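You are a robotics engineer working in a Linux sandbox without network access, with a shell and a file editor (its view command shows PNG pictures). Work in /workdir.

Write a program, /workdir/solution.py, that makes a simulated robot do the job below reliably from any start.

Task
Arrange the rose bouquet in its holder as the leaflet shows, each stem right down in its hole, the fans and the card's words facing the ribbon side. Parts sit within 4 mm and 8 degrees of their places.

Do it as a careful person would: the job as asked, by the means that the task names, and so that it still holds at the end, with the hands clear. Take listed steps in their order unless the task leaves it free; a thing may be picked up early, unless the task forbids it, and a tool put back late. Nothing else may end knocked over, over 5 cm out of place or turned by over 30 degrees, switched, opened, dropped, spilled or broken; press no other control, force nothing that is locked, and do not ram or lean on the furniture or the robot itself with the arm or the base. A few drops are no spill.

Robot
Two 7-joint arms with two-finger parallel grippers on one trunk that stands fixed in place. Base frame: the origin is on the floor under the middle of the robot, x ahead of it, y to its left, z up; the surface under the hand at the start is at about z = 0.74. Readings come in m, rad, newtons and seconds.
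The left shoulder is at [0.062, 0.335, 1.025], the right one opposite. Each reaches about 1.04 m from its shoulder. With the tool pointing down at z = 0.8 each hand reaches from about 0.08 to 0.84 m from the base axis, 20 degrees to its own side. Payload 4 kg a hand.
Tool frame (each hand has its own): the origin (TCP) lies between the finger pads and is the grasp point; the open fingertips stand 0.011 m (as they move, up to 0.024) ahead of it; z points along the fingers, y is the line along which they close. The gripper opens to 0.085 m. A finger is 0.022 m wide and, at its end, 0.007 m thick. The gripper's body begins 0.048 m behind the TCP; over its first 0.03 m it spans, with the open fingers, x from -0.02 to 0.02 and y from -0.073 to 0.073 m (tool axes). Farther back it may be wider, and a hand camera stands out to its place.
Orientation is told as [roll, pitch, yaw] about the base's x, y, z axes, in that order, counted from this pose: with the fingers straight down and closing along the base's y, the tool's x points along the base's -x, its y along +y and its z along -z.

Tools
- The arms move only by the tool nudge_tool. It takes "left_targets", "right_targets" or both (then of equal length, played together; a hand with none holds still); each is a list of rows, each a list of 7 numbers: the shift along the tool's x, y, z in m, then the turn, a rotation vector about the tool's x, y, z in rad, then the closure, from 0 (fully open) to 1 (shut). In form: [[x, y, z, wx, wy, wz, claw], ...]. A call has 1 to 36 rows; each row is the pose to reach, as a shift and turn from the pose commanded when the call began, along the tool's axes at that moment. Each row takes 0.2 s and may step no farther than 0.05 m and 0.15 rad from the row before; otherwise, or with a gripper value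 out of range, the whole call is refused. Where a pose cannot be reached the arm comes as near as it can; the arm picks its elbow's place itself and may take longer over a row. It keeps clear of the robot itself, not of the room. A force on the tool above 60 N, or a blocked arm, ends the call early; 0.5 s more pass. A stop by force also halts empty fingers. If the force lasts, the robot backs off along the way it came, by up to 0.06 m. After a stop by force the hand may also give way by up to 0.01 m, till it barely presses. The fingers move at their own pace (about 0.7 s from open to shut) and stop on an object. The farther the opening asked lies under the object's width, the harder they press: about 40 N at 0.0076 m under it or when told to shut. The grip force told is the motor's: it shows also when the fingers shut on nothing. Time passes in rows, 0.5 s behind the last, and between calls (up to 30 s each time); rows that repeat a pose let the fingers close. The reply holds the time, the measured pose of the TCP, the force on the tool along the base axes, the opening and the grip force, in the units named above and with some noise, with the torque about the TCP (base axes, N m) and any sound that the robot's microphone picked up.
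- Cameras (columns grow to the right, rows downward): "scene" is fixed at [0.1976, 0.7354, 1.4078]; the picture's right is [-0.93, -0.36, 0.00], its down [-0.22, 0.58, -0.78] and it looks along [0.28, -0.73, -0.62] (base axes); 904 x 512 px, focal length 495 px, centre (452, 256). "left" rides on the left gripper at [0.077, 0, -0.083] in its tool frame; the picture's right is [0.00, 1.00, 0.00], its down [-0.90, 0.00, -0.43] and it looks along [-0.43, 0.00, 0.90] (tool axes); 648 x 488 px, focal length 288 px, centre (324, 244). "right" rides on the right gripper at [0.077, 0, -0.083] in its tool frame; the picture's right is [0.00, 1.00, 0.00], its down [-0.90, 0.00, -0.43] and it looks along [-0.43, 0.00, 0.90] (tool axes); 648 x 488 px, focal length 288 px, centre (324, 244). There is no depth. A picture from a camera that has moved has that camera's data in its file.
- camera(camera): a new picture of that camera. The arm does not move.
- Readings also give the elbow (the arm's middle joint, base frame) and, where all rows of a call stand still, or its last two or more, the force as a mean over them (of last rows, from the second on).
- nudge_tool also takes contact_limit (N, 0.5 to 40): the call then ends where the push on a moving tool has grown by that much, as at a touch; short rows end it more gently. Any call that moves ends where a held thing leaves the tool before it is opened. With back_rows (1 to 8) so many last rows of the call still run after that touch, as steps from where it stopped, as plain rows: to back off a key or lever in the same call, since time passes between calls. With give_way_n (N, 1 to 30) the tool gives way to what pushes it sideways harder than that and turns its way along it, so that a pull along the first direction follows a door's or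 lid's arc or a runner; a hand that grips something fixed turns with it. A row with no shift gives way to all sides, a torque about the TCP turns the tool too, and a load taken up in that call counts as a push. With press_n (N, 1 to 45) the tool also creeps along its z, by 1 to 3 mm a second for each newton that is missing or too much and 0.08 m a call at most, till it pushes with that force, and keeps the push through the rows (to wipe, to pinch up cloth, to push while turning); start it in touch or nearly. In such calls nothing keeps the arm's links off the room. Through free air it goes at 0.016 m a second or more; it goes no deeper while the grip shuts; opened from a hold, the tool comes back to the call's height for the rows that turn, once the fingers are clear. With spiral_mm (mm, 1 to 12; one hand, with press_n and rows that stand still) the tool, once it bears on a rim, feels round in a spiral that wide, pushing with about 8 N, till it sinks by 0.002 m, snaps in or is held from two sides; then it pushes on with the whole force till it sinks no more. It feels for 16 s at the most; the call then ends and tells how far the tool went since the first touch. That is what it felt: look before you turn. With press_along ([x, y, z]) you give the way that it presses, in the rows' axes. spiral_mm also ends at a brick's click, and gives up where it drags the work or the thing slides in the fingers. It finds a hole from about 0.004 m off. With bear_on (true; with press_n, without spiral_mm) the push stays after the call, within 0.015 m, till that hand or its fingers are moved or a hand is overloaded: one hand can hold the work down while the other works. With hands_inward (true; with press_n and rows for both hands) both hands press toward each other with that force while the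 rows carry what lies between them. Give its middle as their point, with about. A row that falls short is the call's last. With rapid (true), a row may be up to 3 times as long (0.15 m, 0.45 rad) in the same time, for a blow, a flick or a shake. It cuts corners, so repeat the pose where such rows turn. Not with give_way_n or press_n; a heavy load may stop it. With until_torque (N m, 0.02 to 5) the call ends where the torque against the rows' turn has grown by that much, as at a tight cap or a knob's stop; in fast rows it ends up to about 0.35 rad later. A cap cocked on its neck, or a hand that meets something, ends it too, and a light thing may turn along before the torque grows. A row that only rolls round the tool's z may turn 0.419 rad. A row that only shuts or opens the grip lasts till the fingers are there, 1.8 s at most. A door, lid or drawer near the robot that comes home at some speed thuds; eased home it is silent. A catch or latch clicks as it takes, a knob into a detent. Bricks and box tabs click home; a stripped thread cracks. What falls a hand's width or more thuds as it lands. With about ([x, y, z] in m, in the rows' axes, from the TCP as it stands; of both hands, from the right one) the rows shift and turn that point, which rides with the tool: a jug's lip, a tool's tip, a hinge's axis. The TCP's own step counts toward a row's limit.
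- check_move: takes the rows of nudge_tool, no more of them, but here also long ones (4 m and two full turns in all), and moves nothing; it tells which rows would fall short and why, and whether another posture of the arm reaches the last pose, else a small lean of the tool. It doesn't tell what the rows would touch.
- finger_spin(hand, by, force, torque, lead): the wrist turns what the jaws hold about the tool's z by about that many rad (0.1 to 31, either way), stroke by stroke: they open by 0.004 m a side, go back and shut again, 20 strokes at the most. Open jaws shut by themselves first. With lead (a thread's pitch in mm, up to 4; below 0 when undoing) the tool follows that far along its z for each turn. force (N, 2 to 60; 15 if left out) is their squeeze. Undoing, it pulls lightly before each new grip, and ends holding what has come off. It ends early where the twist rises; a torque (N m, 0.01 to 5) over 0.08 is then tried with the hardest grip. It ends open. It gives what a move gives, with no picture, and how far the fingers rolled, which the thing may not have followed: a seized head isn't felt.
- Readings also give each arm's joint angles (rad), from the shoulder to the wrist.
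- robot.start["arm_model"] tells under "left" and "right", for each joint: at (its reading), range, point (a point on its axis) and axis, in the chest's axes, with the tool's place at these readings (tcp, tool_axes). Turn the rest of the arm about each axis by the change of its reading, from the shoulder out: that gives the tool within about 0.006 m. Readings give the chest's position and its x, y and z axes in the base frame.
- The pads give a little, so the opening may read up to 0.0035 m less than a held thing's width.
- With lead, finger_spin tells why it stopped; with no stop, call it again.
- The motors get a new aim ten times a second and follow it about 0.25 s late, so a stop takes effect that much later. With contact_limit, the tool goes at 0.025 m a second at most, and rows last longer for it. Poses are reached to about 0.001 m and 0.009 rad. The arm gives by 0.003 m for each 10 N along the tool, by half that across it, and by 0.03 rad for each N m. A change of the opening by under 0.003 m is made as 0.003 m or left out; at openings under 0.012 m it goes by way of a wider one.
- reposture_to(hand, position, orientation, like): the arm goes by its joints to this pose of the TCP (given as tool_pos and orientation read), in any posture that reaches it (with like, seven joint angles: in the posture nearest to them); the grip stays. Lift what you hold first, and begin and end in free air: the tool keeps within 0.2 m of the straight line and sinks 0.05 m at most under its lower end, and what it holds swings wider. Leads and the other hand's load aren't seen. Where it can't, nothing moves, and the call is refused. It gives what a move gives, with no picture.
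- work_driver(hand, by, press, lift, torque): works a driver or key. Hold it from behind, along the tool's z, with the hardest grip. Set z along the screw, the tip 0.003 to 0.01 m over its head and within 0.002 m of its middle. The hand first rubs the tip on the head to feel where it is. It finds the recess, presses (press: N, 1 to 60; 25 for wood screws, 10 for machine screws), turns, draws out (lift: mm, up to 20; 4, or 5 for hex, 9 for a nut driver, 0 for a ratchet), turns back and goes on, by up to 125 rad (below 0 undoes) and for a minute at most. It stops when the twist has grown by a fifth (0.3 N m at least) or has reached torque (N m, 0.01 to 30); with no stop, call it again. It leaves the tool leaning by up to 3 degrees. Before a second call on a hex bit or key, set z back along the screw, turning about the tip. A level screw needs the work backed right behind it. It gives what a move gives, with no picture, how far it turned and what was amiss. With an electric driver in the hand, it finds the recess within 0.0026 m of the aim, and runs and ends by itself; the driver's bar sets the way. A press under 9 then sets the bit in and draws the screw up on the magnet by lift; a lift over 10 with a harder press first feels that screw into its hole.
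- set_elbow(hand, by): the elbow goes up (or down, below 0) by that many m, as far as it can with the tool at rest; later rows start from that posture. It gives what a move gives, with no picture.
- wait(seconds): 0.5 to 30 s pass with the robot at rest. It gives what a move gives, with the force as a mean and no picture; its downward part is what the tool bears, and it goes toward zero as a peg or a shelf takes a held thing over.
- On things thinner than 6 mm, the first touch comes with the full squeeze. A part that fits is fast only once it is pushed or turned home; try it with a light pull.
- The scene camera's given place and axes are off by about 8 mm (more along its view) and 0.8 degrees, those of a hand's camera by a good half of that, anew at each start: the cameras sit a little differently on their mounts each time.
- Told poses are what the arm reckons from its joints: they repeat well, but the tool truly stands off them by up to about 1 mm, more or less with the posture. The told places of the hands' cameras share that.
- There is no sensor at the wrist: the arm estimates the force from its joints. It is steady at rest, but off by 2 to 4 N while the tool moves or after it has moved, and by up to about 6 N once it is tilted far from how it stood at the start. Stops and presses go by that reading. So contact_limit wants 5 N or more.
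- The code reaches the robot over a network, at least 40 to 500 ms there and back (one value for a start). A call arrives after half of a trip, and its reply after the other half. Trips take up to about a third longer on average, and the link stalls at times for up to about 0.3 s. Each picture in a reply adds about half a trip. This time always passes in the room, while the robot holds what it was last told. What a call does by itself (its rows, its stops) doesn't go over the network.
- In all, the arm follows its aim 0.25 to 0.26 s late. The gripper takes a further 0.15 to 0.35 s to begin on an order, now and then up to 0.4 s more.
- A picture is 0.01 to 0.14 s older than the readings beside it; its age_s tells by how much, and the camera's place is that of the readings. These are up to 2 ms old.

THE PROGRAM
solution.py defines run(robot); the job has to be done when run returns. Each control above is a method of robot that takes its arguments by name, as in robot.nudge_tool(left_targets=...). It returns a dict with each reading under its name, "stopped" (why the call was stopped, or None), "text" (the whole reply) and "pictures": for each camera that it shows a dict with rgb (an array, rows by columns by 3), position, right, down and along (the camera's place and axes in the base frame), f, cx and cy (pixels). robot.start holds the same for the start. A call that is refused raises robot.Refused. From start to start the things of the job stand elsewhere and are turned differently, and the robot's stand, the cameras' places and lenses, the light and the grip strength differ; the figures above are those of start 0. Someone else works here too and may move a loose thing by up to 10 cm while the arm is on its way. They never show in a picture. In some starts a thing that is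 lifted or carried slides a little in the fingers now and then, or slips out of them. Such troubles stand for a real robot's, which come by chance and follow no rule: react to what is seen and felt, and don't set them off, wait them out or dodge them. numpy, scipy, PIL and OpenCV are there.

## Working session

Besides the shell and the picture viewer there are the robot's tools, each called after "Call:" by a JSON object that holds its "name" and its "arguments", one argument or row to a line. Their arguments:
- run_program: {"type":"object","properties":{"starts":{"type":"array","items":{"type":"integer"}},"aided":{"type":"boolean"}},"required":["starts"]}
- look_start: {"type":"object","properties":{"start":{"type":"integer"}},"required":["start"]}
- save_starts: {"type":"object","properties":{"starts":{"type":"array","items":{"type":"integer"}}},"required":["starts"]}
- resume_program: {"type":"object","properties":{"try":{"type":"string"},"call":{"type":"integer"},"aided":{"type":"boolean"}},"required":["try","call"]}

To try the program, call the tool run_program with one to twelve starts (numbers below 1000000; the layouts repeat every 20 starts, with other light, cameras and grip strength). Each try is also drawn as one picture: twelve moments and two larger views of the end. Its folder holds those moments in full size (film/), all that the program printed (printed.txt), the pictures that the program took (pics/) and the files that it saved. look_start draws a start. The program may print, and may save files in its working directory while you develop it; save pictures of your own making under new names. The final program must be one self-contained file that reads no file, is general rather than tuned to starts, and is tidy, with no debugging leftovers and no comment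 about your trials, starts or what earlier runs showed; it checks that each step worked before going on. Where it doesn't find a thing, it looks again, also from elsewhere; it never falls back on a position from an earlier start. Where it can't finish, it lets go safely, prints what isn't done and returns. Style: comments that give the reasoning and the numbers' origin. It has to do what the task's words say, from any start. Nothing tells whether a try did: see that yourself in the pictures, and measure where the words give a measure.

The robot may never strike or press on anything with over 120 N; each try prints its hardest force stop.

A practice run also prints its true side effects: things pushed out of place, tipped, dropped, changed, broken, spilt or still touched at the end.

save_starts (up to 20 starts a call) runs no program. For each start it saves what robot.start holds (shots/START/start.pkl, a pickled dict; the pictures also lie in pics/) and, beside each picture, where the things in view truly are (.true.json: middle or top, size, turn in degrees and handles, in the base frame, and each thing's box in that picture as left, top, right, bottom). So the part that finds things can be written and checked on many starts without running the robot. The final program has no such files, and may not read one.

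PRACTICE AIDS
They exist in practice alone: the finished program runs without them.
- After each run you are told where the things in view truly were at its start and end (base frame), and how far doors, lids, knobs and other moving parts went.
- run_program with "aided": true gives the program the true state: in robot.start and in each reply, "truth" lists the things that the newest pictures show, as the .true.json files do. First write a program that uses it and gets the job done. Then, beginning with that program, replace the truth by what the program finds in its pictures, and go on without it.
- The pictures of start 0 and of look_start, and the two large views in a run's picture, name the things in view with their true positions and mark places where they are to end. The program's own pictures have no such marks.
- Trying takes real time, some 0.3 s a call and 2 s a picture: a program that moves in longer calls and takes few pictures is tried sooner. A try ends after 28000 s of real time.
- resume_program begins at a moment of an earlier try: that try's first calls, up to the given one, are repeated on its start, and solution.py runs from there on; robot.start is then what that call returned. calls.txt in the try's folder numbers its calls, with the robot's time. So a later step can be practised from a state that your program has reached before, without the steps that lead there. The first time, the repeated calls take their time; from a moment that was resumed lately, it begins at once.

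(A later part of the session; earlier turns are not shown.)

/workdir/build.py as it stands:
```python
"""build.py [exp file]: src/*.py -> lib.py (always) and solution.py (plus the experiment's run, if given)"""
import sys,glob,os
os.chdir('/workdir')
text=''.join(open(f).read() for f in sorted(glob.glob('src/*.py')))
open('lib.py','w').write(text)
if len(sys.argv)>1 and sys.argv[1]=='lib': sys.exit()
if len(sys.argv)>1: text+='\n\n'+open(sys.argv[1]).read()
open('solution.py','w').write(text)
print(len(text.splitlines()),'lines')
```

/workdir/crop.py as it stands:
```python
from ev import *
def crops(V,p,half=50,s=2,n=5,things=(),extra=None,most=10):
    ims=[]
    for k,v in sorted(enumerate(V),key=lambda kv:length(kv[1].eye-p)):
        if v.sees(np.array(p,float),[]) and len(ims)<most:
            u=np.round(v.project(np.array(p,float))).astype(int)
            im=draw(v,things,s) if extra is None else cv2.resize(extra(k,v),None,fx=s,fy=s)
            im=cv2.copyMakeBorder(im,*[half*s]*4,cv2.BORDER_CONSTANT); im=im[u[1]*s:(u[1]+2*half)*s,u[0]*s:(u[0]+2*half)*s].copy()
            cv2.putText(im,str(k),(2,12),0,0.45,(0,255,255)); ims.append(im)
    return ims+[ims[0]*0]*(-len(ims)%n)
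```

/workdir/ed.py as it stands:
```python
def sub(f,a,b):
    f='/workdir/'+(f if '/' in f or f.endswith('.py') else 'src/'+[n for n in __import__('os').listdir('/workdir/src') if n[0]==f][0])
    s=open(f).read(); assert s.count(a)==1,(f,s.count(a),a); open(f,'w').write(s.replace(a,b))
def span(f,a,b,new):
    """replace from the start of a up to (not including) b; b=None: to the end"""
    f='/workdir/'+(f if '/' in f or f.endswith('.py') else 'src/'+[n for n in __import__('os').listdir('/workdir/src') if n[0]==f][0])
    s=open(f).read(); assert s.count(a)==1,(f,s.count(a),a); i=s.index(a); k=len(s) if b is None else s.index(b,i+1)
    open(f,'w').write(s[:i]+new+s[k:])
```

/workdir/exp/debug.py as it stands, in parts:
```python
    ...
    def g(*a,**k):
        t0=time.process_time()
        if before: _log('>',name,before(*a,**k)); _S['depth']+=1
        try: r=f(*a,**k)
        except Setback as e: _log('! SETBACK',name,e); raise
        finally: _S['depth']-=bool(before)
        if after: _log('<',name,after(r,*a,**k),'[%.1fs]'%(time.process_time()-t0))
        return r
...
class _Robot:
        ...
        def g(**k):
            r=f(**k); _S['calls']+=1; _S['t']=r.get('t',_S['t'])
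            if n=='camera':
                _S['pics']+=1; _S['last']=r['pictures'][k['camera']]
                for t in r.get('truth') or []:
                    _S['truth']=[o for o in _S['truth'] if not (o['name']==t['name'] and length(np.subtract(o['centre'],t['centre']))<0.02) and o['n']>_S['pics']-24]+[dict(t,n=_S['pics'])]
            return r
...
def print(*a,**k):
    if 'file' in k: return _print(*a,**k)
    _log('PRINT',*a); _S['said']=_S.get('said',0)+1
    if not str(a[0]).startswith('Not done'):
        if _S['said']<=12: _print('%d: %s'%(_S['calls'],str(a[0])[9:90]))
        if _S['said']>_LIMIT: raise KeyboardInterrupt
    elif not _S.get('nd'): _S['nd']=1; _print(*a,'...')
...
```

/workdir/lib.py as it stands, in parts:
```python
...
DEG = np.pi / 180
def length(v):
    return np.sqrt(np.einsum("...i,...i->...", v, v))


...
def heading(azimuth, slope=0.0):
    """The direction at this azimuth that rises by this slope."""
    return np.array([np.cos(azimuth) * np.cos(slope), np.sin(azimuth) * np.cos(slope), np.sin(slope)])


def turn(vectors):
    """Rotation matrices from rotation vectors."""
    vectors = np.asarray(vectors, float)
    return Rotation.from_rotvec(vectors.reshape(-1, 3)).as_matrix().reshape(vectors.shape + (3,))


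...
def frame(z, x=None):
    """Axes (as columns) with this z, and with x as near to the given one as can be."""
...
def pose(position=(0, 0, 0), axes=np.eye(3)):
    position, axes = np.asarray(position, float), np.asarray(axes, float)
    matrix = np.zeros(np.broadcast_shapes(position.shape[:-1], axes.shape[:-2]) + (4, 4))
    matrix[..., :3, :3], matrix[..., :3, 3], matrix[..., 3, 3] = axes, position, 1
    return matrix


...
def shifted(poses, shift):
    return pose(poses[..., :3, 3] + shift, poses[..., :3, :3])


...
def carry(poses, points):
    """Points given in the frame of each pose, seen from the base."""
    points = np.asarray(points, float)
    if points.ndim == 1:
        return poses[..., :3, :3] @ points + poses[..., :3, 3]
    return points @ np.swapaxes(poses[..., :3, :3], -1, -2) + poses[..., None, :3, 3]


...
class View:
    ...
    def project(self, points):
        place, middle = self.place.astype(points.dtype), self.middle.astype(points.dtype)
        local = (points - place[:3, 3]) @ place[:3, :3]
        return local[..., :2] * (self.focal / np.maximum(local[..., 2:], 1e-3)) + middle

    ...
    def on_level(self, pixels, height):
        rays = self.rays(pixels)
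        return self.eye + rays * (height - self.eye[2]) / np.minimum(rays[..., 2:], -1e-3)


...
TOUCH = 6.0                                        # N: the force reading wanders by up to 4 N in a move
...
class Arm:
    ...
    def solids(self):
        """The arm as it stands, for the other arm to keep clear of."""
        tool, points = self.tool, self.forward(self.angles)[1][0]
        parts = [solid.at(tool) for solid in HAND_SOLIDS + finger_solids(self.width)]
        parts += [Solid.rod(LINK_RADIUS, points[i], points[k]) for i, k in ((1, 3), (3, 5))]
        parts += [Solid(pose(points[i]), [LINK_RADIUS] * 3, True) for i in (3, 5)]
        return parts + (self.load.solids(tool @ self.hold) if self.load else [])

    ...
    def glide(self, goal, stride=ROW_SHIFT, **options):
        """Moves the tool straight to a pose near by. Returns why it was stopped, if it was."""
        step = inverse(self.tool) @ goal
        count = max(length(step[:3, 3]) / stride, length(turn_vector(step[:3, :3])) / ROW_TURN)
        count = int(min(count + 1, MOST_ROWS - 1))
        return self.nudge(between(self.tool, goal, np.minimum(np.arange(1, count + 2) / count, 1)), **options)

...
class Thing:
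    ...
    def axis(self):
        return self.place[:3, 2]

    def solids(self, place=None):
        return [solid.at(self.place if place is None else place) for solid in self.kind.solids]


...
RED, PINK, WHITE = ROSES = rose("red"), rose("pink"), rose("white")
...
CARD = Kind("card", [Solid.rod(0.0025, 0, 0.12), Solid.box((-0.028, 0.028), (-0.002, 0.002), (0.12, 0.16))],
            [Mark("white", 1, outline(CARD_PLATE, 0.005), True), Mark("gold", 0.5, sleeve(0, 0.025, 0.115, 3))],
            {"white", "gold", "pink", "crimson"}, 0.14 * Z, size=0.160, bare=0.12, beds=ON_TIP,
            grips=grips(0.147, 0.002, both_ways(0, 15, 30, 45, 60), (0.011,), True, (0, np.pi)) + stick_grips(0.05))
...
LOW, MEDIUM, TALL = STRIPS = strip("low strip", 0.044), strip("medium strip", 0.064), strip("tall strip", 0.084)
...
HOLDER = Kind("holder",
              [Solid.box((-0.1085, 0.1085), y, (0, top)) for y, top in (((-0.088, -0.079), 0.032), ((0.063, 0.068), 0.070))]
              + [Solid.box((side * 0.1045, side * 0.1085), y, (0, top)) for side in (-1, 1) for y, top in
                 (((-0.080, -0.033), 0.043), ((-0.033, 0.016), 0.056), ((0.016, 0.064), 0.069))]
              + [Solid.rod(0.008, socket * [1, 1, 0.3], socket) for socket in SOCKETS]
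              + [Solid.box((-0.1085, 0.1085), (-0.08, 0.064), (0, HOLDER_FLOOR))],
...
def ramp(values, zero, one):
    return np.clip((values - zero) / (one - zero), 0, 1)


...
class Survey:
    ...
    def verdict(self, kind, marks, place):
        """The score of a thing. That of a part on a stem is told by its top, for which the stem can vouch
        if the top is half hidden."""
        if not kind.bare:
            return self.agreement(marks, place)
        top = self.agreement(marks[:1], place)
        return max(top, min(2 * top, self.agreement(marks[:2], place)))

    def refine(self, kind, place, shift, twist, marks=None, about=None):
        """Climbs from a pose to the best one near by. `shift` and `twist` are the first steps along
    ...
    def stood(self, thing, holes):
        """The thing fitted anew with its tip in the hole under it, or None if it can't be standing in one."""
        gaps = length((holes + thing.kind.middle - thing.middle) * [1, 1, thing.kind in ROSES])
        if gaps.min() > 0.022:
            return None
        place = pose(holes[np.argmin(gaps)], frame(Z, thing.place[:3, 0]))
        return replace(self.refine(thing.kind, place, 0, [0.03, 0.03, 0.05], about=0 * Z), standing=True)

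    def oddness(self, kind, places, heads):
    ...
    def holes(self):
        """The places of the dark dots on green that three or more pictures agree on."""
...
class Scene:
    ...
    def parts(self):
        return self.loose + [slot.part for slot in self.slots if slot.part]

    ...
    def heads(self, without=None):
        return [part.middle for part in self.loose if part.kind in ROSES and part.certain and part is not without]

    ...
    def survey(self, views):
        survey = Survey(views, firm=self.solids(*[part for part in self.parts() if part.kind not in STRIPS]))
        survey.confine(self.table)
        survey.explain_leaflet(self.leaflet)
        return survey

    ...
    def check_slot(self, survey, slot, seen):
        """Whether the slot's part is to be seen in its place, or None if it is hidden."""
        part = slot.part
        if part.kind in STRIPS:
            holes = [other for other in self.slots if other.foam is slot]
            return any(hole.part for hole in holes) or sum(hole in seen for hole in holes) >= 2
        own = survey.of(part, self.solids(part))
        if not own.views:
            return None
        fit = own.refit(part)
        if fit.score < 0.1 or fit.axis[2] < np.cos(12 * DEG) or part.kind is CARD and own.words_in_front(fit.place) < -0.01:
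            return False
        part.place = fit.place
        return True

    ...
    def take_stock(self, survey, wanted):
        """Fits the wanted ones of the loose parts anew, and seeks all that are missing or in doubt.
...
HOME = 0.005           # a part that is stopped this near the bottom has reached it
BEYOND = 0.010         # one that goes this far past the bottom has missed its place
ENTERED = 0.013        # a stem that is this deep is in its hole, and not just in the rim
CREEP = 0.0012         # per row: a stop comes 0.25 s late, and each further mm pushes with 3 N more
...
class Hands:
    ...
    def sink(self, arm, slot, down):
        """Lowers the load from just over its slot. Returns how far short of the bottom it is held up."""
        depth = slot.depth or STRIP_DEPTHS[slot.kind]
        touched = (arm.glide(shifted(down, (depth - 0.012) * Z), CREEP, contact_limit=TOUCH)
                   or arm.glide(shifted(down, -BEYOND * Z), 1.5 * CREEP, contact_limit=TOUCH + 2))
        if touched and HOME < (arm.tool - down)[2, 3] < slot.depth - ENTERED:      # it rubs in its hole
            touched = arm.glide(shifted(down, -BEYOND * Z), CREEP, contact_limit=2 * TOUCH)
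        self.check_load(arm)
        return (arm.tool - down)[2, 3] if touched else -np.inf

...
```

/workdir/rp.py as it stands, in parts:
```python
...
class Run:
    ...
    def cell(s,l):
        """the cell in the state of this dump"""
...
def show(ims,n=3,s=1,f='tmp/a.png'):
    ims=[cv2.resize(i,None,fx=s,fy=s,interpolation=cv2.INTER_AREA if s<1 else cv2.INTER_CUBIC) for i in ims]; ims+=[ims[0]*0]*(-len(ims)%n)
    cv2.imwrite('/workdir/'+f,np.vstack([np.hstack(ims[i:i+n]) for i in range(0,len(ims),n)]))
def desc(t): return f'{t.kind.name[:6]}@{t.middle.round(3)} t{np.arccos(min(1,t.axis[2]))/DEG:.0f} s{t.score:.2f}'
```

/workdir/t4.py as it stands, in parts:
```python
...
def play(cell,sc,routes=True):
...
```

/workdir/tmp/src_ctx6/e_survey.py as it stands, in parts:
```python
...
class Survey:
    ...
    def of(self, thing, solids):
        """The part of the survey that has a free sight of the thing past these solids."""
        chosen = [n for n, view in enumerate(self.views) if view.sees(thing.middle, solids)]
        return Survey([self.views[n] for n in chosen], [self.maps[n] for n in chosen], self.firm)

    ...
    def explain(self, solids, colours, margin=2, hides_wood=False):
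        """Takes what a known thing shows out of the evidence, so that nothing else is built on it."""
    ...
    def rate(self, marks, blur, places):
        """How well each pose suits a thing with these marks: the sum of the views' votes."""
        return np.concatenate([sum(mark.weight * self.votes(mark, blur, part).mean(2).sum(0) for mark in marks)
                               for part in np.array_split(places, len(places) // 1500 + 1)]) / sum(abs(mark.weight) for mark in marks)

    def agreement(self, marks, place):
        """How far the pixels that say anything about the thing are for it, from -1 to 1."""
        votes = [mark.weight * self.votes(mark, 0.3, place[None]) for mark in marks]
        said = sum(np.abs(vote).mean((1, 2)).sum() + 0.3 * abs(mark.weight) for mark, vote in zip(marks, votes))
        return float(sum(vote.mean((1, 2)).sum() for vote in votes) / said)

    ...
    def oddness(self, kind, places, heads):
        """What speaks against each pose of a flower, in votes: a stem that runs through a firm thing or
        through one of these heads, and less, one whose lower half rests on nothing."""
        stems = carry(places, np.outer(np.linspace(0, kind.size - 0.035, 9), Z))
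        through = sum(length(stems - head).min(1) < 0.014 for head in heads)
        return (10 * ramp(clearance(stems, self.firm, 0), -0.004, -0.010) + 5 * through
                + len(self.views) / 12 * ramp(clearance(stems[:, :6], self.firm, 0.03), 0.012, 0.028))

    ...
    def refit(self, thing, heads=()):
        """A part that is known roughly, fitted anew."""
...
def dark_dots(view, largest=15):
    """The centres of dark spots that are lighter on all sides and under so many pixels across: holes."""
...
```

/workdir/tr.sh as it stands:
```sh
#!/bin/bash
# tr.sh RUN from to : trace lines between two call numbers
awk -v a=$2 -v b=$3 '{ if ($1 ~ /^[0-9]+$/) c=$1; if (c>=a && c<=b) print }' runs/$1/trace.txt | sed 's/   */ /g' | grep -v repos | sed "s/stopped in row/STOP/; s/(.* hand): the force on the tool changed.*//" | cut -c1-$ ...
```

View /workdir/tmp/a.png

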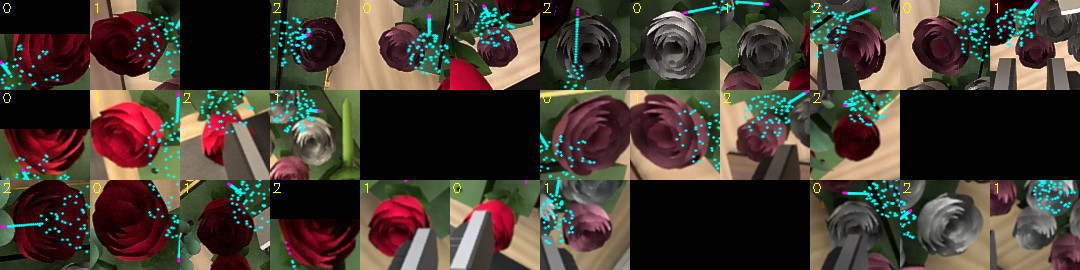

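```bash
cd /workdir && python3 - <<'EOF'
from ed import *
sub('e','''        place = pose(holes[np.argmin(gaps)], frame(Z, thing.place[:3, 0]))
        return replace(self.refine(thing.kind, place, 0, [0.03, 0.03, 0.05], about=0 * Z), standing=True)
''','''        kind, place = thing.kind, pose(holes[np.argmin(gaps)], frame(Z, thing.place[:3, 0]))
        # Against green foam a stem tells nothing, and no hole has more than 8 degrees of play.
        fit = self.refine(kind, place, 0, [0.03, 0.03, 0.05], kind.marks[:1] if kind in ROSES else None, 0 * Z)
        place = fit.place if fit.axis[2] > np.cos(8 * DEG) else place
        return Thing(kind, place, self.verdict(kind, kind.marks, place), standing=True)
''')
sub('f','''        if fit.score < 0.1 or fit.axis[2] < np.cos(12 * DEG) or part.kind is CARD''','''        if fit.score < 0.1 or part.kind is CARD''')
sub('i','''BEYOND = 0.010         # one that goes this far past the bottom has missed its place
''','''BEYOND = 0.008         # one that ends this far past the bottom has missed its place
GIVE = 0.012           # the arm and the pads give by so much before a touch is felt
''')
sub('i','''                   or arm.glide(shifted(down, -BEYOND * Z), 1.5 * CREEP, contact_limit=TOUCH + 2))''','''                   or arm.glide(shifted(down, -(BEYOND + GIVE) * Z), 1.5 * CREEP, contact_limit=TOUCH + 1))''')
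sub('i','''            touched = arm.glide(shifted(down, -BEYOND * Z), CREEP, contact_limit=2 * TOUCH)''','''            touched = arm.glide(shifted(down, -(BEYOND + GIVE) * Z), CREEP, contact_limit=2 * TOUCH)''')
EOF
python3 build.py lib; ./tr.sh 021_start100 660 850 150 | grep -vE "nudge \[|follow|> choose|> take" | head -70
```

```text
 665 1145.3 < find_held 0.92 pics [659, 661, 663, 665] [0.1s]
 665 1145.3 < gauge_stem tip [-0.7 1.9 -1.7] tilt [ 0.3 -1.6] red r@[ 0.477 -0.221 0.905] t50 s0.00 err[-0.7 -0.4 -0.2] tt50 [0.8s]
 665 1145.3 > seat red rose in hole 1 of the middle row goal [0.5262 0.0125 0.774 ]
 671 1159.3 r nudge 6.0 [0.5359 0.0023 0.9236] F [4.4 3.6 2.5] w41.6 g28 
 672 1160.4 r nudge 6.0 [0.5369 0.0026 0.9246] F [3.8 3.9 2.6] w41.6 g28 
 674 1165.7 r nudge 6.0 [0.5366 0.0034 0.9048] F [3.1 3.9 0.7] w41.6 g28 
 675 1170.1 r nudge 8.0 [0.5362 0.0029 0.8795] F [3.2 4. 2.8] w41.6 g28 STOP 18 
 676 1171.1 > let_go off [-0.2 -0. -0.4] mm
 678 1175.7 < choose right white@[ 0.479 -0.101 0.792] t145 s0.53 err[-11.6 -11. -2.3] tt180 slant 120 w0.0047 cost 4.8 -> LAY [2.6s]
 678 1175.7 > look_closely right white@[ 0.479 -0.101 0.792] t145 s0.53 err[-11.6 -11. -2.3] tt180
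 690 1193.7 < take_stock 8 loose
 red r@[ 0.509 -0.15 0.756] t82 s0.92 err[0.1 0.2 0. ] tt84
 white@[ 0.478 -0.092 0.793] t158 s0.57 err[-12.8 -1.8 -1.2] tt180 [0.4s]
 690 1193.7 < choose right white@[ 0.478 -0.092 0.793] t158 s0.57 err[-12.8 -1.8 -1.2] tt180 slant 120 w0.0047 cost 5.0 -> LAY [1.6s]
 690 1193.7 > pick white rose [ 0.4793 -0.1025 0.8366]
 695 1201.7 < still_there True 0.29 white@[ 0.478 -0.092 0.793] t158 s0.57 err[-12.8 -1.8 -1.2] tt180 [0.1s]
 696 1204.8 r nudge 6.0 [ 0.4954 -0.1104 0.858 ] F [3.9 3.2 3.1] w16.1 g0 STOP 11 
 698 1208.4 ! SETBACK pick the fingers met something on their way to the white rose
 698 1208.4 PRINT Setback: the fingers met something on their way to the white rose
 698 1208.4 > look_closely right white@[ 0.478 -0.092 0.793] t158 s0.00 err[-12.8 -1.8 -1.2] tt180
 711 1230.0 < take_stock 8 loose
 red r@[ 0.508 -0.15 0.756] t83 s0.92 err[-0.7 0.4 0.2] tt84
 white@[ 0.489 -0.1 0.792] t151 s0.35 err[ -1.8 -11. -2.1] tt180 [0.4s]
 711 1230.0 < choose right white@[ 0.489 -0.1 0.792] t151 s0.35 err[ -1.8 -11. -2.1] tt180 slant 150 w0.0047 cost 5.0 -> LAY [2.4s]
 711 1230.0 > pick white rose [ 0.499 -0.117 0.8377]
 716 1238.5 < still_there True -0.30 white@[ 0.489 -0.1 0.792] t151 s0.35 err[ -1.8 -11. -2.1] tt180 [0.0s]
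 717 1242.1 r nudge 6.0 [ 0.5041 -0.118 0.8491] F [ 1.8 2.2 -0.5] w16.1 g0 
 718 1244.3 r nudge 6.0 [ 0.4988 -0.1168 0.8367] F [1.8 2.2 0.9] w16.1 g0 
 721 1248.2 r wait [ 0.4989 -0.1168 0.8369] F [1.8 2.3 0.8] w0.0 g22 
 722 1249.3 r wait [ 0.4989 -0.1168 0.8369] F [1.8 2.2 1. ] w0.0 g22 
 723 1250.5 r wait [ 0.4989 -0.1168 0.8369] F [1.9 2.1 1.2] w0.0 g22 
 725 1254.4 ! SETBACK pick the fingers shut to 0 mm on the white rose
 725 1254.4 PRINT Setback: the fingers shut to 0 mm on the white rose
 725 1254.4 > look_closely right white@[ 0.489 -0.1 0.792] t151 s0.00 err[ -1.8 -11. -2.1] tt180
 738 1282.6 < take_stock 8 loose
 red r@[ 0.509 -0.15 0.756] t83 s0.91 err[-0.3 0.1 0. ] tt84
 white@[ 0.492 -0.097 0.795] t154 s0.47 err[ 0.8 -8.3 1.2] tt180 [0.4s]
 738 1282.6 < choose right white@[ 0.492 -0.097 0.795] t154 s0.47 err[ 0.8 -8.3 1.2] tt180 slant 150 w0.0047 cost 5.0 -> LAY [2.4s]
 738 1282.6 > pick white rose [ 0.4981 -0.1086 0.8434]
 745 1294.1 < still_there True -0.23 white@[ 0.492 -0.097 0.795] t154 s0.47 err[ 0.8 -8.3 1.2] tt180 [0.0s]
 746 1297.8 r nudge 6.0 [ 0.4995 -0.1074 0.8553] F [1.2 2.4 0.2] w16.1 g0 
 747 1300.1 r nudge 6.0 [ 0.4984 -0.1087 0.8435] F [ 2.1 2.2 -1. ] w16.1 g0 
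 750 1304.2 r wait [ 0.4985 -0.1086 0.8438] F [ 2.1 2.2 -0.9] w0.0 g22 
 751 1305.3 r wait [ 0.4985 -0.1086 0.8437] F [ 1.9 2.1 -1.1] w0.0 g22 
 752 1306.5 r wait [ 0.4985 -0.1086 0.8438] F [ 2.1 2. -0.7] w0.0 g23 
 754 1310.2 ! SETBACK pick the fingers shut to 0 mm on the white rose
 754 1310.2 PRINT Setback: the fingers shut to 0 mm on the white rose
 754 1310.2 > look_closely right white@[ 0.492 -0.097 0.795] t154 s0.00 err[ 0.8 -8.3 1.2] tt180
 766 1324.4 < take_stock 8 loose
 red r@[ 0.509 -0.15 0.756] t83 s0.92 err[-0.3 0.1 -0.4] tt84
 white@[ 0.492 -0.097 0.794] t156 s0.45 err[ 1.2 -7.8 0.4] tt180 [0.4s]
 766 1324.4 < choose right white@[ 0.492 -0.097 0.794] t156 s0.45 err[ 1.2 -7.8 0.4] tt180 slant 150 w0.0047 cost 5.0 -> LAY [2.4s]
 766 1324.4 > pick white rose [ 0.5083 -0.1151 0.8379]
 771 1332.9 < still_there True 0.05 white@[ 0.492 -0.097 0.794] t156 s0.45 err[ 1.2 -7.8 0.4] tt180 [0.1s]
 772 1336.5 r nudge 6.0 [ 0.5147 -0.1188 0.8471] F [2.8 2.8 1.4] w16.1 g0 
 773 1338.7 r nudge 6.0 [ 0.509 -0.115 0.8381] F [2.6 2.7 0. ] w16.1 g0 
 776 1342.6 r wait [ 0.5091 -0.115 0.838 ] F [2.5 2.9 0.1] w0.0 g22 
 777 1343.7 r wait [ 0.5091 -0.115 0.838 ] F [2.5 2.7 0.2] w0.0 g23 
 778 1344.9 r wait [ 0.5091 -0.115 0.838 ] F [2.5 2.7 0.1] w0.0 g23 
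 780 1348.8 ! SETBACK pick the fingers shut to 0 mm on the white rose
 780 1348.8 PRINT Setback: the fingers shut to 0 mm on the white rose
 780 1348.8 > look_closely right white@[ 0.492 -0.097 0.794] t156 s0.00 err[ 1.2 -7.8 0.4] tt180
 792 1364.2 < take_stock 8 loose
 red r@[ 0.509 -0.15 0.756] t83 s0.91 err[-0.2 0.2 0.2] tt84
 white@[ 0.481 -0.093 0.793] t157 s0.35 err[-9.6 -4.5 -0.6] tt180 [0.4s]
 792 1364.2 < choose right white@[ 0.481 -0.093 0.793] t157 s0.35 err[-9.6 -4.5 -0.6] tt180 slant 135 w0.0047 cost 4.7 -> LAY [2.2s]
 792 1364.2 > pick white rose [ 0.479 -0.0998 0.8408]
 797 1374.8 < still_there True -0.29 white@[ 0.481 -0.093 0.793] t157 s0.35 err[-9.6 -4.5 -0.6] tt180 [0.0s]
 798 1378.4 r nudge 6.0 [ 0.4828 -0.0987 0.852 ] F [ 1.5 1.2 -0.3] w16.1 g0 
 799 1380.6 r nudge 6.0 [ 0.4796 -0.1004 0.84 ] F [ 1.2 1.6 -0.4] w16.1 g0 
```

```bash
cd /workdir && sed -n 233,256p src/e_survey.py; python3 - <<'EOF'
from crop import *
r=Run('021_start100'); l=r.get('stock',690); cell=r.cell(l); sc=cell.scene; V=r.of(l)
S=sc.survey(V); sc.take_stock(S,[p for p in sc.loose if length(p.middle-[0.48,-0.1,0.79])<0.12])
p=min(sc.loose,key=lambda p:length(p.middle-[0.48,-0.1,0.79])); print(desc(p),p.place[:3,3])
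true=pose([0.491,-0.09,0.848],turn(np.pi*X)); S=sc.survey(V)
for pl in (p.place,true): print([round(S.agreement([m],pl),2) for m in WHITE.marks],S.oddness(WHITE,pl[None],[]))
show(crops(V,np.array([0.491,-0.09,0.794]),75,2,4,things=[p]),4)
EOF
```

```text
        return (10 * ramp(clearance(stems, self.firm, 0), -0.004, -0.010) + 5 * through
                + len(self.views) / 12 * ramp(clearance(stems[:, :6], self.firm, 0.03), 0.012, 0.028))

    def pointing(self, thing, marks, heads, known=()):
        """A flower whose middle is known, fitted in the likeliest of its directions, or a known one. Next
        to a thin stem the first search is coarse, so several of its results are followed up."""
        kind, starts = thing.kind, list(known)
        places = pose(thing.middle - STEM_AXES @ kind.middle, STEM_AXES)
        ratings = self.rate(marks, 2, places) - self.oddness(kind, places, heads)
        for _ in range(4):
            starts.append(places[np.argmax(ratings)])
            ratings[STEM_AXES[:, :, 2] @ starts[-1][:3, 2] > np.cos(11 * DEG)] = -np.inf
        fits = [self.refine(kind, place, 0.002, 0.04) for place in starts]
        places = np.array([fit.place for fit in fits])
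        merits = self.rate(kind.marks, 0.7, places) - self.oddness(kind, places, heads)
        return fits[np.argmax(merits)], merits.max()

    def slide(self, thing):
        """The best pose along the thing's own axis, with either end first."""
        flips = [thing.place, thing.place @ pose(thing.kind.size * Z, turn(np.pi * X))]
        places = np.vstack([flip @ pose(np.outer(np.arange(-0.09, 0.09, 0.003), Z)) for flip in flips])
        return places[np.argmax(self.rate(thing.kind.marks, 1.5, places))]

    def refit(self, thing, heads=()):
white @[ 0.492 -0.086  0.756] t158 s0.57 [ 0.4596 -0.0997  0.8429]
[0.08, -0.21, 0.78, -0.26, 0.91] [0.3333]
[0.01, 0.93, 0.87, 0.92, 0.44] [0.1518]
```

View /workdir/tmp/a.png

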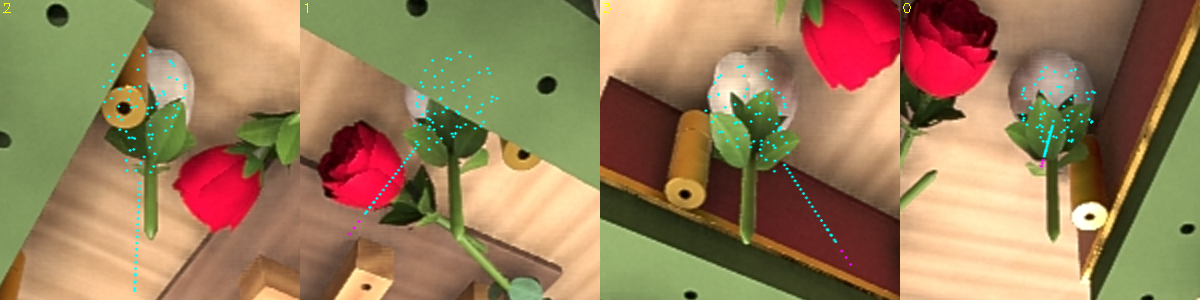

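```bash
cd /workdir && sed -n 28,38p src/b_view.py; sed -n 320,352p src/e_survey.py; python3 - <<'EOF'
from crop import *
r=Run('021_start100')
for c in (690,711,738,766,792):
    l=r.get('stock',c); cell=r.cell(l); sc=cell.scene; V=r.of(l); S=sc.survey(V)
    p=min(sc.loose,key=lambda p:length(p.middle-[0.48,-0.1,0.79]))
    S.explain(sc.holder.solids()[:-1], HOLDER.colours)
    for o in sc.parts():
        if o is not p and o.certain: S.explain(o.solids(),o.kind.colours,1)
    f=S.refit(p,sc.heads(p)); true=pose([0.491,-0.09,0.848],turn(np.pi*X)); g=S.refine(WHITE,true,0.002,0.03)
    print(c,len(S.of(p,sc.solids(p)).views),desc(p),'->',desc(f),f.place[:3,3].round(3),desc(g),S.rate(WHITE.marks,0.7,np.array([f.place,g.place])).round(2),[round(S.agreement([m],g.place),2) for m in WHITE.marks])
EOF
```

```text
    def shows(self, points):
        return (np.abs(self.project(points) - self.middle) < self.middle).all(-1)

    def sees(self, point, solids):
        return self.shows(point) and not any(solid.hides(self.eye, point) for solid in self.robot_parts + solids)

    def rays(self, pixels):
        flat = (np.asarray(pixels, float) - self.middle) / self.focal
        return unit(np.concatenate([flat, np.ones_like(flat[..., :1])], -1) @ self.place[:3, :3].T)


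    def find_heads(self, kind, count, holes):
        """Rose heads of a colour. Each one is taken out of the evidence before the next is sought."""
        colour = kind.marks[0].colour
        ball = [Mark(colour, 1, sphere(40) * 0.0165 + kind.middle), Mark(colour, 0.3, sphere(8) * 0.007 + kind.middle)]
        heads = []
        for _ in range(count):
            places = pose(self.peaks(colour, np.arange(0.758, 0.92, 0.009), 5, 0.014, 10) - kind.middle)
            best = places[np.argsort(self.rate(ball, 2, places))[-3:]] if len(places) else []
            head = self.best_of([self.refine(kind, place, 0.004, 0, ball) for place in best], ball)
            if not head or head.score < 0.1:
                break
            heads.append(self.stood(head, holes) or head)
            # Where the light is strong, a pink head looks white.
            self.explain([Solid.rod(0.0195, 0.078, 0.110).at(head.place)], {colour, "white"}, 0)
        return heads

    def find_stems(self, heads, middles):
        """Gives each head its stem. The clearest comes first, so that it can be explained before the next."""
        def guess(head):
            return self.pointing(head, head.kind.marks[1:3], middles[length(middles - head.middle) > 0.001])

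        for head in sorted(heads, key=lambda head: -guess(head)[1]):
            yield guess(head)[0]

    def find_sprig(self, holes, heads):
        fits = []
        for spot in self.peaks("sage", np.arange(0.755, 0.95, 0.009), 3, 0.025, 5):
            fit = self.refit(self.pointing(Thing(EUCALYPTUS, pose(spot - EUCALYPTUS.middle)), EUCALYPTUS.marks, heads)[0])
            fits.append(self.stood(fit, holes) if abs(fit.axis[2]) > 0.95 else fit)       # it can be upright only in a hole
        fits = [fit for fit in fits if fit and fit.score > 0]
        return max(fits, default=None, key=lambda fit: self.rate(EUCALYPTUS.marks, 1, fit.place[None]) * fit.score
                   - (not fit.standing) * self.oddness(EUCALYPTUS, fit.place[None], heads))
690 2 white @[ 0.49  -0.081  0.759] t145 s0.53 -> white @[ 0.491 -0.089  0.753] t179 s0.17 [ 0.491 -0.09   0.847] white @[ 0.49  -0.089  0.752] t179 s0.16 [1.89 1.9 ] [0.08, 0.9, 0.89, 0.88, 0.88]
711 2 white @[ 0.492 -0.086  0.756] t158 s0.00 -> white @[ 0.491 -0.089  0.753] t180 s0.08 [ 0.491 -0.089  0.847] white @[ 0.49  -0.089  0.752] t179 s0.05 [1.55 1.57] [0.02, 0.88, 0.87, 0.77, 0.86]
738 2 white @[ 0.487 -0.081  0.757] t151 s0.00 -> white @[ 0.49  -0.09   0.753] t179 s0.04 [ 0.492 -0.089  0.847] white @[ 0.49  -0.089  0.753] t179 s0.04 [1.55 1.55] [0.02, 0.87, 0.88, 0.77, 0.89]
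766 2 white @[ 0.487 -0.081  0.759] t154 s0.00 -> white @[ 0.49  -0.089  0.752] t179 s0.07 [ 0.491 -0.089  0.846] white @[ 0.49  -0.089  0.752] t179 s0.07 [1.52 1.52] [0.04, 0.87, 0.86, 0.77, 0.88]
792 2 white @[ 0.487 -0.081  0.758] t156 s0.00 -> white @[ 0.49  -0.089  0.752] t179 s0.07 [ 0.491 -0.089  0.846] white @[ 0.49  -0.089  0.752] t179 s0.07 [1.53 1.53] [0.04, 0.87, 0.87, 0.77, 0.88]
```

```bash
cd /workdir && python3 - <<'EOF'
from ed import *
sub('e','''        return max(top, min(2 * top, self.agreement(marks[:2], place)))
''','''        stem = ramp(self.agreement(marks[1:], place), 0.6, 0.85) if marks[1:] else 0
        return max(top, min(2 * top + 0.4 * stem, self.agreement(marks[:2], place)))
''')
EOF
python3 build.py lib; ./tr.sh 021_start102 60 356 150 | grep -vE "nudge \[|follow|> choose|> take|wait|(red r|white|pink |eucal|card|fan)@" | head -70
```

```text
 66 75.3 < take_stock 17 loose
 NEW tall @[0.5 0.256 0.79 ] t0 s0.85 err[ 0.9 -0.1 -0.1] tt0
 NEW mediu@[0.426 0.252 0.78 ] t0 s0.92 err[ 0.8 0. -0.5] tt0
 NEW low s@[0.352 0.248 0.769] t0 s0.95 err[ 0.7 0.1 -1.1] tt0
 66 75.3 < choose left low s@[0.352 0.248 0.769] t0 s0.95 err[ 0.7 0.1 -1.1] tt0 slant 0 w0.044 cost 0.5 -> low strip [0.9s]
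 66 75.3 > inspect left
 76 115.2 < measure_holes holde@[ 0.459 -0.031 0.775] t0 s0.57 err[ 0.2 -2. 0. ] tt0 15:[-0.3 -0. ] 16:[ 0.3 -0. ] [0.1s]
 76 115.2 > look_closely left low s@[0.352 0.248 0.769] t0 s0.95 err[ 0.7 0.1 -1.1] tt0
 85 127.8 < take_stock 17 loose
 NEW mediu@[0.383 0.249 0.769] t90 s0.80 err[-41.9 -2.9 -11.2] tt0
 NEW low s@[0.458 0.271 0.754] t180 s0.72 err[107.2 23.5 -16.2] tt0 [0.7s]
 85 127.8 < choose left tall @[0.5 0.256 0.79 ] t0 s0.85 err[ 0.9 -0.1 -0.1] tt0 slant 0 w0.044 cost 3.1 -> LAY [0.4s]
 85 127.8 < choose left tall @[0.5 0.256 0.79 ] t0 s0.85 err[ 0.9 -0.1 -0.1] tt0 slant 0 w0.044 cost 3.1 -> LAY [0.6s]
 85 127.8 > look_closely left tall @[0.5 0.256 0.79 ] t0 s0.85 err[ 0.9 -0.1 -0.1] tt0
 95 145.7 < take_stock 17 loose
 NEW tall @[0.499 0.256 0.789] t0 s0.86 err[ 0. -0.5 -0.9] tt0 [0.5s]
 95 145.7 < choose left tall @[0.499 0.256 0.789] t0 s0.86 err[ 0. -0.5 -0.9] tt0 slant 0 w0.044 cost 3.1 -> LAY [0.4s]
 95 145.7 > pick tall strip [0.5009 0.2156 0.8388]
 104 159.1 < still_there True 0.97 tall @[0.499 0.256 0.789] t0 s0.86 err[ 0. -0.5 -0.9] tt0 [0.1s]
 105 162.8 l nudge 6.0 [0.501 0.2154 0.8506] F [0.7 0.4 0.8] w54.3 g0 
 106 165.1 l nudge 6.0 [0.5008 0.2153 0.8385] F [1.1 0. 0.5] w54.3 g0 
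 109 172.2 > lay_down 
 114 183.5 l nudge 6.0 [0.5578 0.5588 0.8522] F [0.3 0.4 0.1] w24.9 g44 
 115 186.8 l nudge 6.0 [0.5592 0.5592 0.8325] F [-0.3 0.8 1.7] w24.9 g43 
 115 186.8 > let_go off [ 0.5 0.2 -1.2] mm
 117 191.5 < lay_down tall @[0.522 0.543 0.782] t0 s1.00 [1.9s]
 117 191.5 < choose left mediu@[0.383 0.249 0.769] t90 s0.80 err[-41.9 -2.9 -11.2] tt0 slant 90 w0.064 cost 6.6 -> LAY [0.7s]
 117 191.5 > look_closely left mediu@[0.383 0.249 0.769] t90 s0.80 err[-41.9 -2.9 -11.2] tt0
 126 204.3 < take_stock 17 loose
 NEW mediu@[0.382 0.25 0.75 ] t90 s0.81 err[-42.7 -2.1 -30.1] tt0 [0.4s]
 126 204.3 < choose left low s@[0.458 0.271 0.754] t180 s0.72 err[107.2 23.5 -16.2] tt0 slant 135 w0.044 cost 6.2 -> LAY [0.3s]
 126 204.3 > pick low strip [0.4618 0.2104 0.7769]
 135 219.1 < still_there True -0.08 low s@[0.458 0.271 0.754] t180 s0.72 err[107.2 23.5 -16.2] tt0 [0.1s]
 136 220.9 l nudge 6.0 [0.4647 0.1691 0.8193] F [0. 2.5 5. ] w54.0 g1 STOP 3 
 138 224.2 ! SETBACK pick the fingers met something on their way to the low strip
 138 224.2 PRINT Setback: the fingers met something on their way to the low strip
 138 224.2 > look_closely left low s@[0.458 0.271 0.754] t180 s0.00 err[107.2 23.5 -16.2] tt0
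 148 238.1 < take_stock 17 loose
 low s@[0.458 0.271 0.754] t180 s0.00 err[118.2 22.5 -16.2] tt0
 NEW mediu@[0.414 0.26 0.775] t0 s0.89 err[-1.3 -0.2 -5.5] tt0 [0.7s]
 148 238.1 < choose None [0.0s]
 148 238.1 PRINT Setback: no part for the low strip is to be seen
 148 238.1 > survey_table 
 213 306.8 < take_stock 17 loose
 NEW tall @[0.523 0.544 0.783] t0 s0.85 err[0.9 0.9 0.8] tt0
 NEW mediu@[0.416 0.26 0.78 ] t0 s0.92 err[ 1.2 -0.4 -0.2] tt0
 NEW low s@[0.341 0.249 0.769] t0 s0.92 err[ 0.7 -0. -0.7] tt0 [3.5s]
 213 306.8 < choose left low s@[0.341 0.249 0.769] t0 s0.92 err[ 0.7 -0. -0.7] tt0 slant 0 w0.044 cost 0.6 -> low strip [0.8s]
 213 306.8 > inspect left
 222 324.0 < measure_holes holde@[ 0.459 -0.03 0.775] t0 s0.57 err[ 0.2 -1.2 0. ] tt0 15:[-0.3 -0. ] 16:[ 0.3 -0. ] [0.1s]
 222 324.0 > look_closely left low s@[0.341 0.249 0.769] t0 s0.92 err[ 0.7 -0. -0.7] tt0
 232 339.7 < take_stock 17 loose
 NEW mediu@[0.371 0.318 0.725] t99 s0.86 err[-43.6 58.2 -54.8] tt0
 NEW low s@[0.435 0.238 0.778] t122 s0.67 err[ 95. -11.3 8.4] tt0 [0.7s]
 232 339.7 < choose left low s@[0.435 0.238 0.778] t122 s0.67 err[ 95. -11.3 8.4] tt0 slant 90 w0.044 cost 6.2 -> LAY [0.5s]
 232 339.7 < choose left low s@[0.435 0.238 0.778] t122 s0.67 err[ 95. -11.3 8.4] tt0 slant 90 w0.044 cost 6.2 -> LAY [0.6s]
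 232 339.7 > pick low strip [0.4047 0.226 0.8297]
 241 355.2 < still_there True 0.64 low s@[0.435 0.238 0.778] t122 s0.67 err[ 95. -11.3 8.4] tt0 [0.1s]
 242 358.7 l nudge 6.0 [0.399 0.2217 0.8398] F [ 0.3 1.7 -0.1] w54.0 g0 
 243 361.1 l nudge 6.0 [0.4041 0.2258 0.8299] F [0.7 1. 1.9] w54.0 g0 
 250 372.1 ! SETBACK pick the fingers shut to 0 mm on the low strip
 250 372.1 PRINT Setback: the fingers shut to 0 mm on the low strip
 250 372.1 > look_closely left low s@[0.435 0.238 0.778] t122 s0.00 err[ 95. -11.3 8.4] tt0
 259 383.6 < take_stock 17 loose
 NEW low s@[0.32 0.222 0.667] t104 s0.80 err[ -20.4 -26.9 -102.7] tt0 [0.4s]
 259 383.6 < choose left mediu@[0.371 0.318 0.725] t99 s0.86 err[-52.6 55.2 -54.8] tt0 slant -120 w0.044 cost 6.2 -> LAY [0.6s]
 259 383.6 > look_closely left mediu@[0.371 0.318 0.725] t99 s0.86 err[-52.6 55.2 -54.8] tt0
 268 395.7 < take_stock 17 loose [0.1s]
 268 395.7 < choose left mediu@[0.371 0.318 0.725] t99 s0.86 err[-52.6 55.2 -54.8] tt0 slant -120 w0.044 cost 6.2 -> LAY [0.4s]
 268 395.7 > pick medium strip [0.3953 0.3106 0.7849]
```

```bash
cd /workdir && sed -n 370,398p src/e_survey.py; sed -n '/^def dark_dots/,$p' src/e_survey.py; python3 - <<'EOF'
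from crop import *
r=Run('021_start102'); ims=[]
for c in (85,232):
    l=r.get('stock',c); cell=r.cell(l); sc=cell.scene; V=r.of(l); S=sc.survey(V); H=S.holes(); print(H.round(3).tolist())
    for v in V:
        im=v.rgb[...,::-1].copy()
        for d in dark_dots(v): cv2.circle(im,tuple(int(x) for x in d),9,(0,0,255),1)
        ims.append(im)
show(ims,3,0.7)
EOF
```

```text
        return found

    def find_toppled_strip(self, kind):
        """A strip by its outline: lying level on any face if that fits, or else leaning on something."""
        centre, half = kind.solids[0].place[:3, 3], kind.solids[0].half
        spots = self.peaks("green", np.arange(0.762, 0.86, 0.012), 7, 0.012, 30)
        if not len(spots):
            return None
        fits, yaws = [], spun(np.arange(0, 180, 8) * DEG)
        coarse = [replace(mark, points=mark.points[::4]) for mark in kind.marks]
        for up, height in zip(np.eye(3), half):
            places = pose(np.array([[*spot[:2], ground + height] for spot in spots for ground in (TABLE, BOARD)]))
            places = (places[:, None] @ yaws @ pose(axes=frame(up).T) @ pose(-centre)).reshape(-1, 4, 4)
            fits.append(self.refine(kind, places[np.argmax(self.rate(coarse, 3, places))], [0.008, 0.008, 0.002], [0, 0, 0.06], about=centre))
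        leaning = (pose(spots[:4])[:, None] @ pose(axes=Rotation.random(800, 0).as_matrix()) @ pose(-centre)).reshape(-1, 4, 4)
        starts = [fit.place for fit in fits] + list(leaning[np.argsort(self.rate(coarse, 3, leaning))[-3:]])
        level = self.best_of(fits)
        free = self.best_of([self.refine(kind, self.refine(kind, place, 0.008, 0.15, about=centre).place, 0.002, 0.04, about=centre)
                             for place in starts])
        fit = free if free.score > level.score + 0.05 else level
        # Its top is the face that shows holes; if none does, it is the lowest one.
        rolls = np.arange(0, 2 * np.pi, np.pi / 2 if half[1] == half[2] else np.pi)
        places = fit.place @ pose(centre, turn(np.outer(rolls, X))) @ pose(-centre)
        votes = -1.5 * places[:, 2, 2]
        for view in self.views:
            holes, dots = view.project(carry(places, np.outer(STRIP_HOLES[kind], X))), dark_dots(view)
            facing = np.einsum("ni,ni->n", unit(view.eye - places[:, :3, 3]), places[:, :3, 2]) > 0.1
            votes += facing * (length(holes[:, :, None] - dots).min(2, initial=99) < 6).sum(1)
        return replace(fit, place=places[np.argmax(votes)])
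def dark_dots(view, largest=15):
    """The centres of dark spots that are lighter on all sides and under so many pixels across: holes."""
    grey = view.rgb[..., 1].astype(np.float32) + 4
    core = cv2.GaussianBlur(grey, (0, 0), 1.2)
    ground = cv2.morphologyEx(cv2.GaussianBlur(grey, (0, 0), 0.8), cv2.MORPH_CLOSE,
                              cv2.getStructuringElement(cv2.MORPH_ELLIPSE, (largest, largest)))
    depth = 1 - core / ground
    labels, _ = ndimage.label(depth > 0.5 * np.maximum(cv2.dilate(depth, np.ones((9, 9))), 0.3))
    dots = []
    for number, (rows, columns) in enumerate(ndimage.find_objects(labels), 1):
        inside = min(rows.start, columns.start) > 3 and rows.stop < len(grey) - 3 and columns.stop < grey.shape[1] - 3
        high, wide = rows.stop - rows.start, columns.stop - columns.start
        if not inside or min(high, wide) < 2 or max(high, wide) > min(largest - 1, 2.5 * min(high, wide)):
            continue
        window = np.s_[rows.start - 2:rows.stop + 2, columns.start - 2:columns.stop + 2]
        peak = depth[window][labels[window] == number].max()
        if peak > 0.25 and np.isin(labels[window], (0, number)).all():
            row, column = ndimage.center_of_mass(np.maximum(depth[window] - 0.3 * peak, 0))
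            dots.append([columns.start - 2 + column, rows.start - 2 + row])
    return np.reshape(dots, (-1, 2))
[[0.35, 0.3, 0.793]]
[]
```

View /workdir/tmp/a.png

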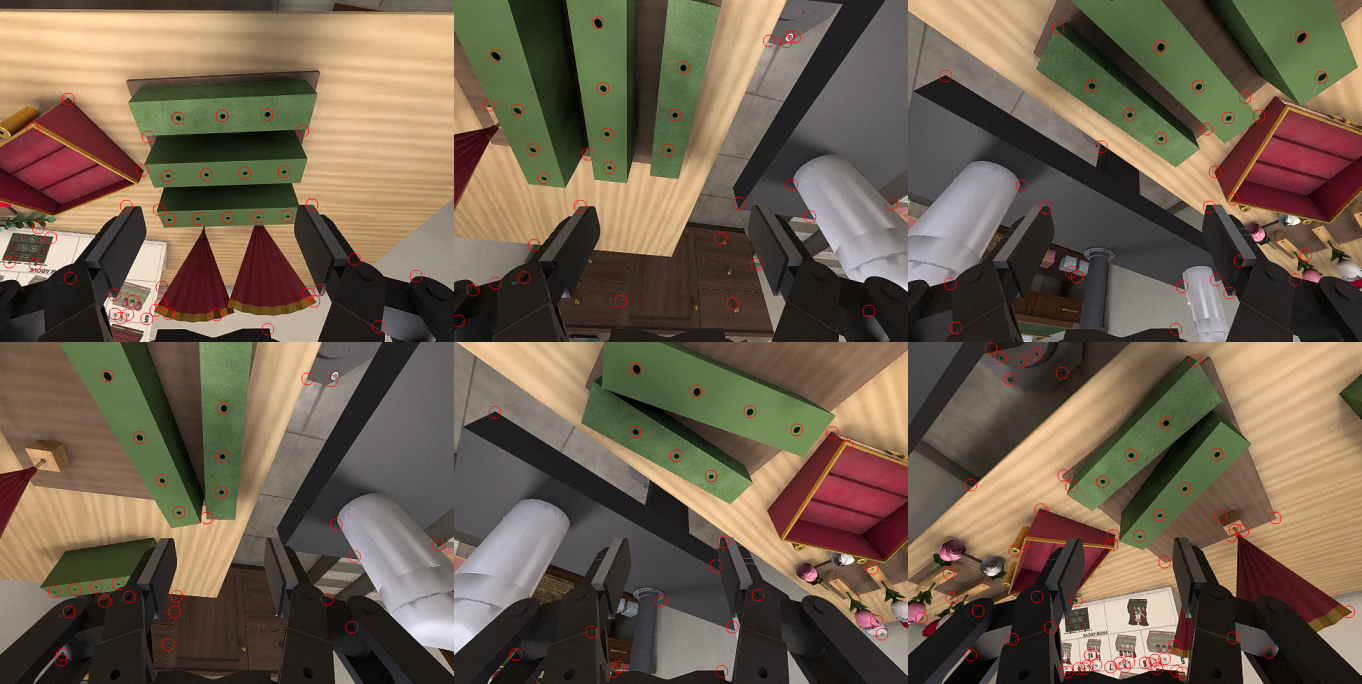

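```bash
cd /workdir && python3 - <<'EOF'
from crop import *
r=Run('021_start102'); ims=[]
for c in (85,232):
    l=r.get('stock',c); cell=r.cell(l); sc=cell.scene; V=r.of(l); S=sc.survey(V)
    t=[t for t in r.truth if 'low' in t['name']][0]; P=np.array(t['centre'])+0.022*Z+np.outer([-0.052,0,0.052],heading(t.get('turn',t.get('turned',0))*DEG)) if 0 else None
    low=[p for p in sc.loose if p.kind is LOW][0]; P=carry(low.place,np.outer([-0.052,0,0.052],X))
    for v,m in zip(V,S.maps):
        d=dark_dots(v); ra=cv2.blur(m['green'],(13,13))[d[:,1].astype(int),d[:,0].astype(int)]
        u=v.project(P); i=length(u[:,None]-d).argmin(1)
        print(c,ra[i],((v.on_level(d[i],P[0,2])-P)[:,:2]*1e3).round(1).tolist(),m['green'][int(u[1,1])+9,int(u[1,0])],v.arm.cast.round(2))
EOF
```

```text
85 [255 247 235] [[1.8, -1.6], [1.8, -0.9], [1.7, -0.2]] 255 [ 0.02 -0.02]
85 [217 238 248] [[1.2, -0.1], [1.1, 0.5], [1.0, 1.0]] 255 [ 0.02 -0.02]
85 [252 249 241] [[-1.1, -0.2], [-1.3, 0.3], [-1.2, 0.8]] 255 [ 0.02 -0.02]
232 [251 235 216] [[1.2, 0.4], [1.2, 0.1], [1.2, -0.2]] 255 [ 0.02 -0.02]
232 [241 250 254] [[-0.7, 0.8], [-0.8, 0.4], [-0.7, 0.0]] 255 [ 0.02 -0.02]
232 [222 240 254] [[0.1, -0.3], [0.2, -0.8], [0.1, -1.1]] 255 [ 0.02 -0.02]
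```

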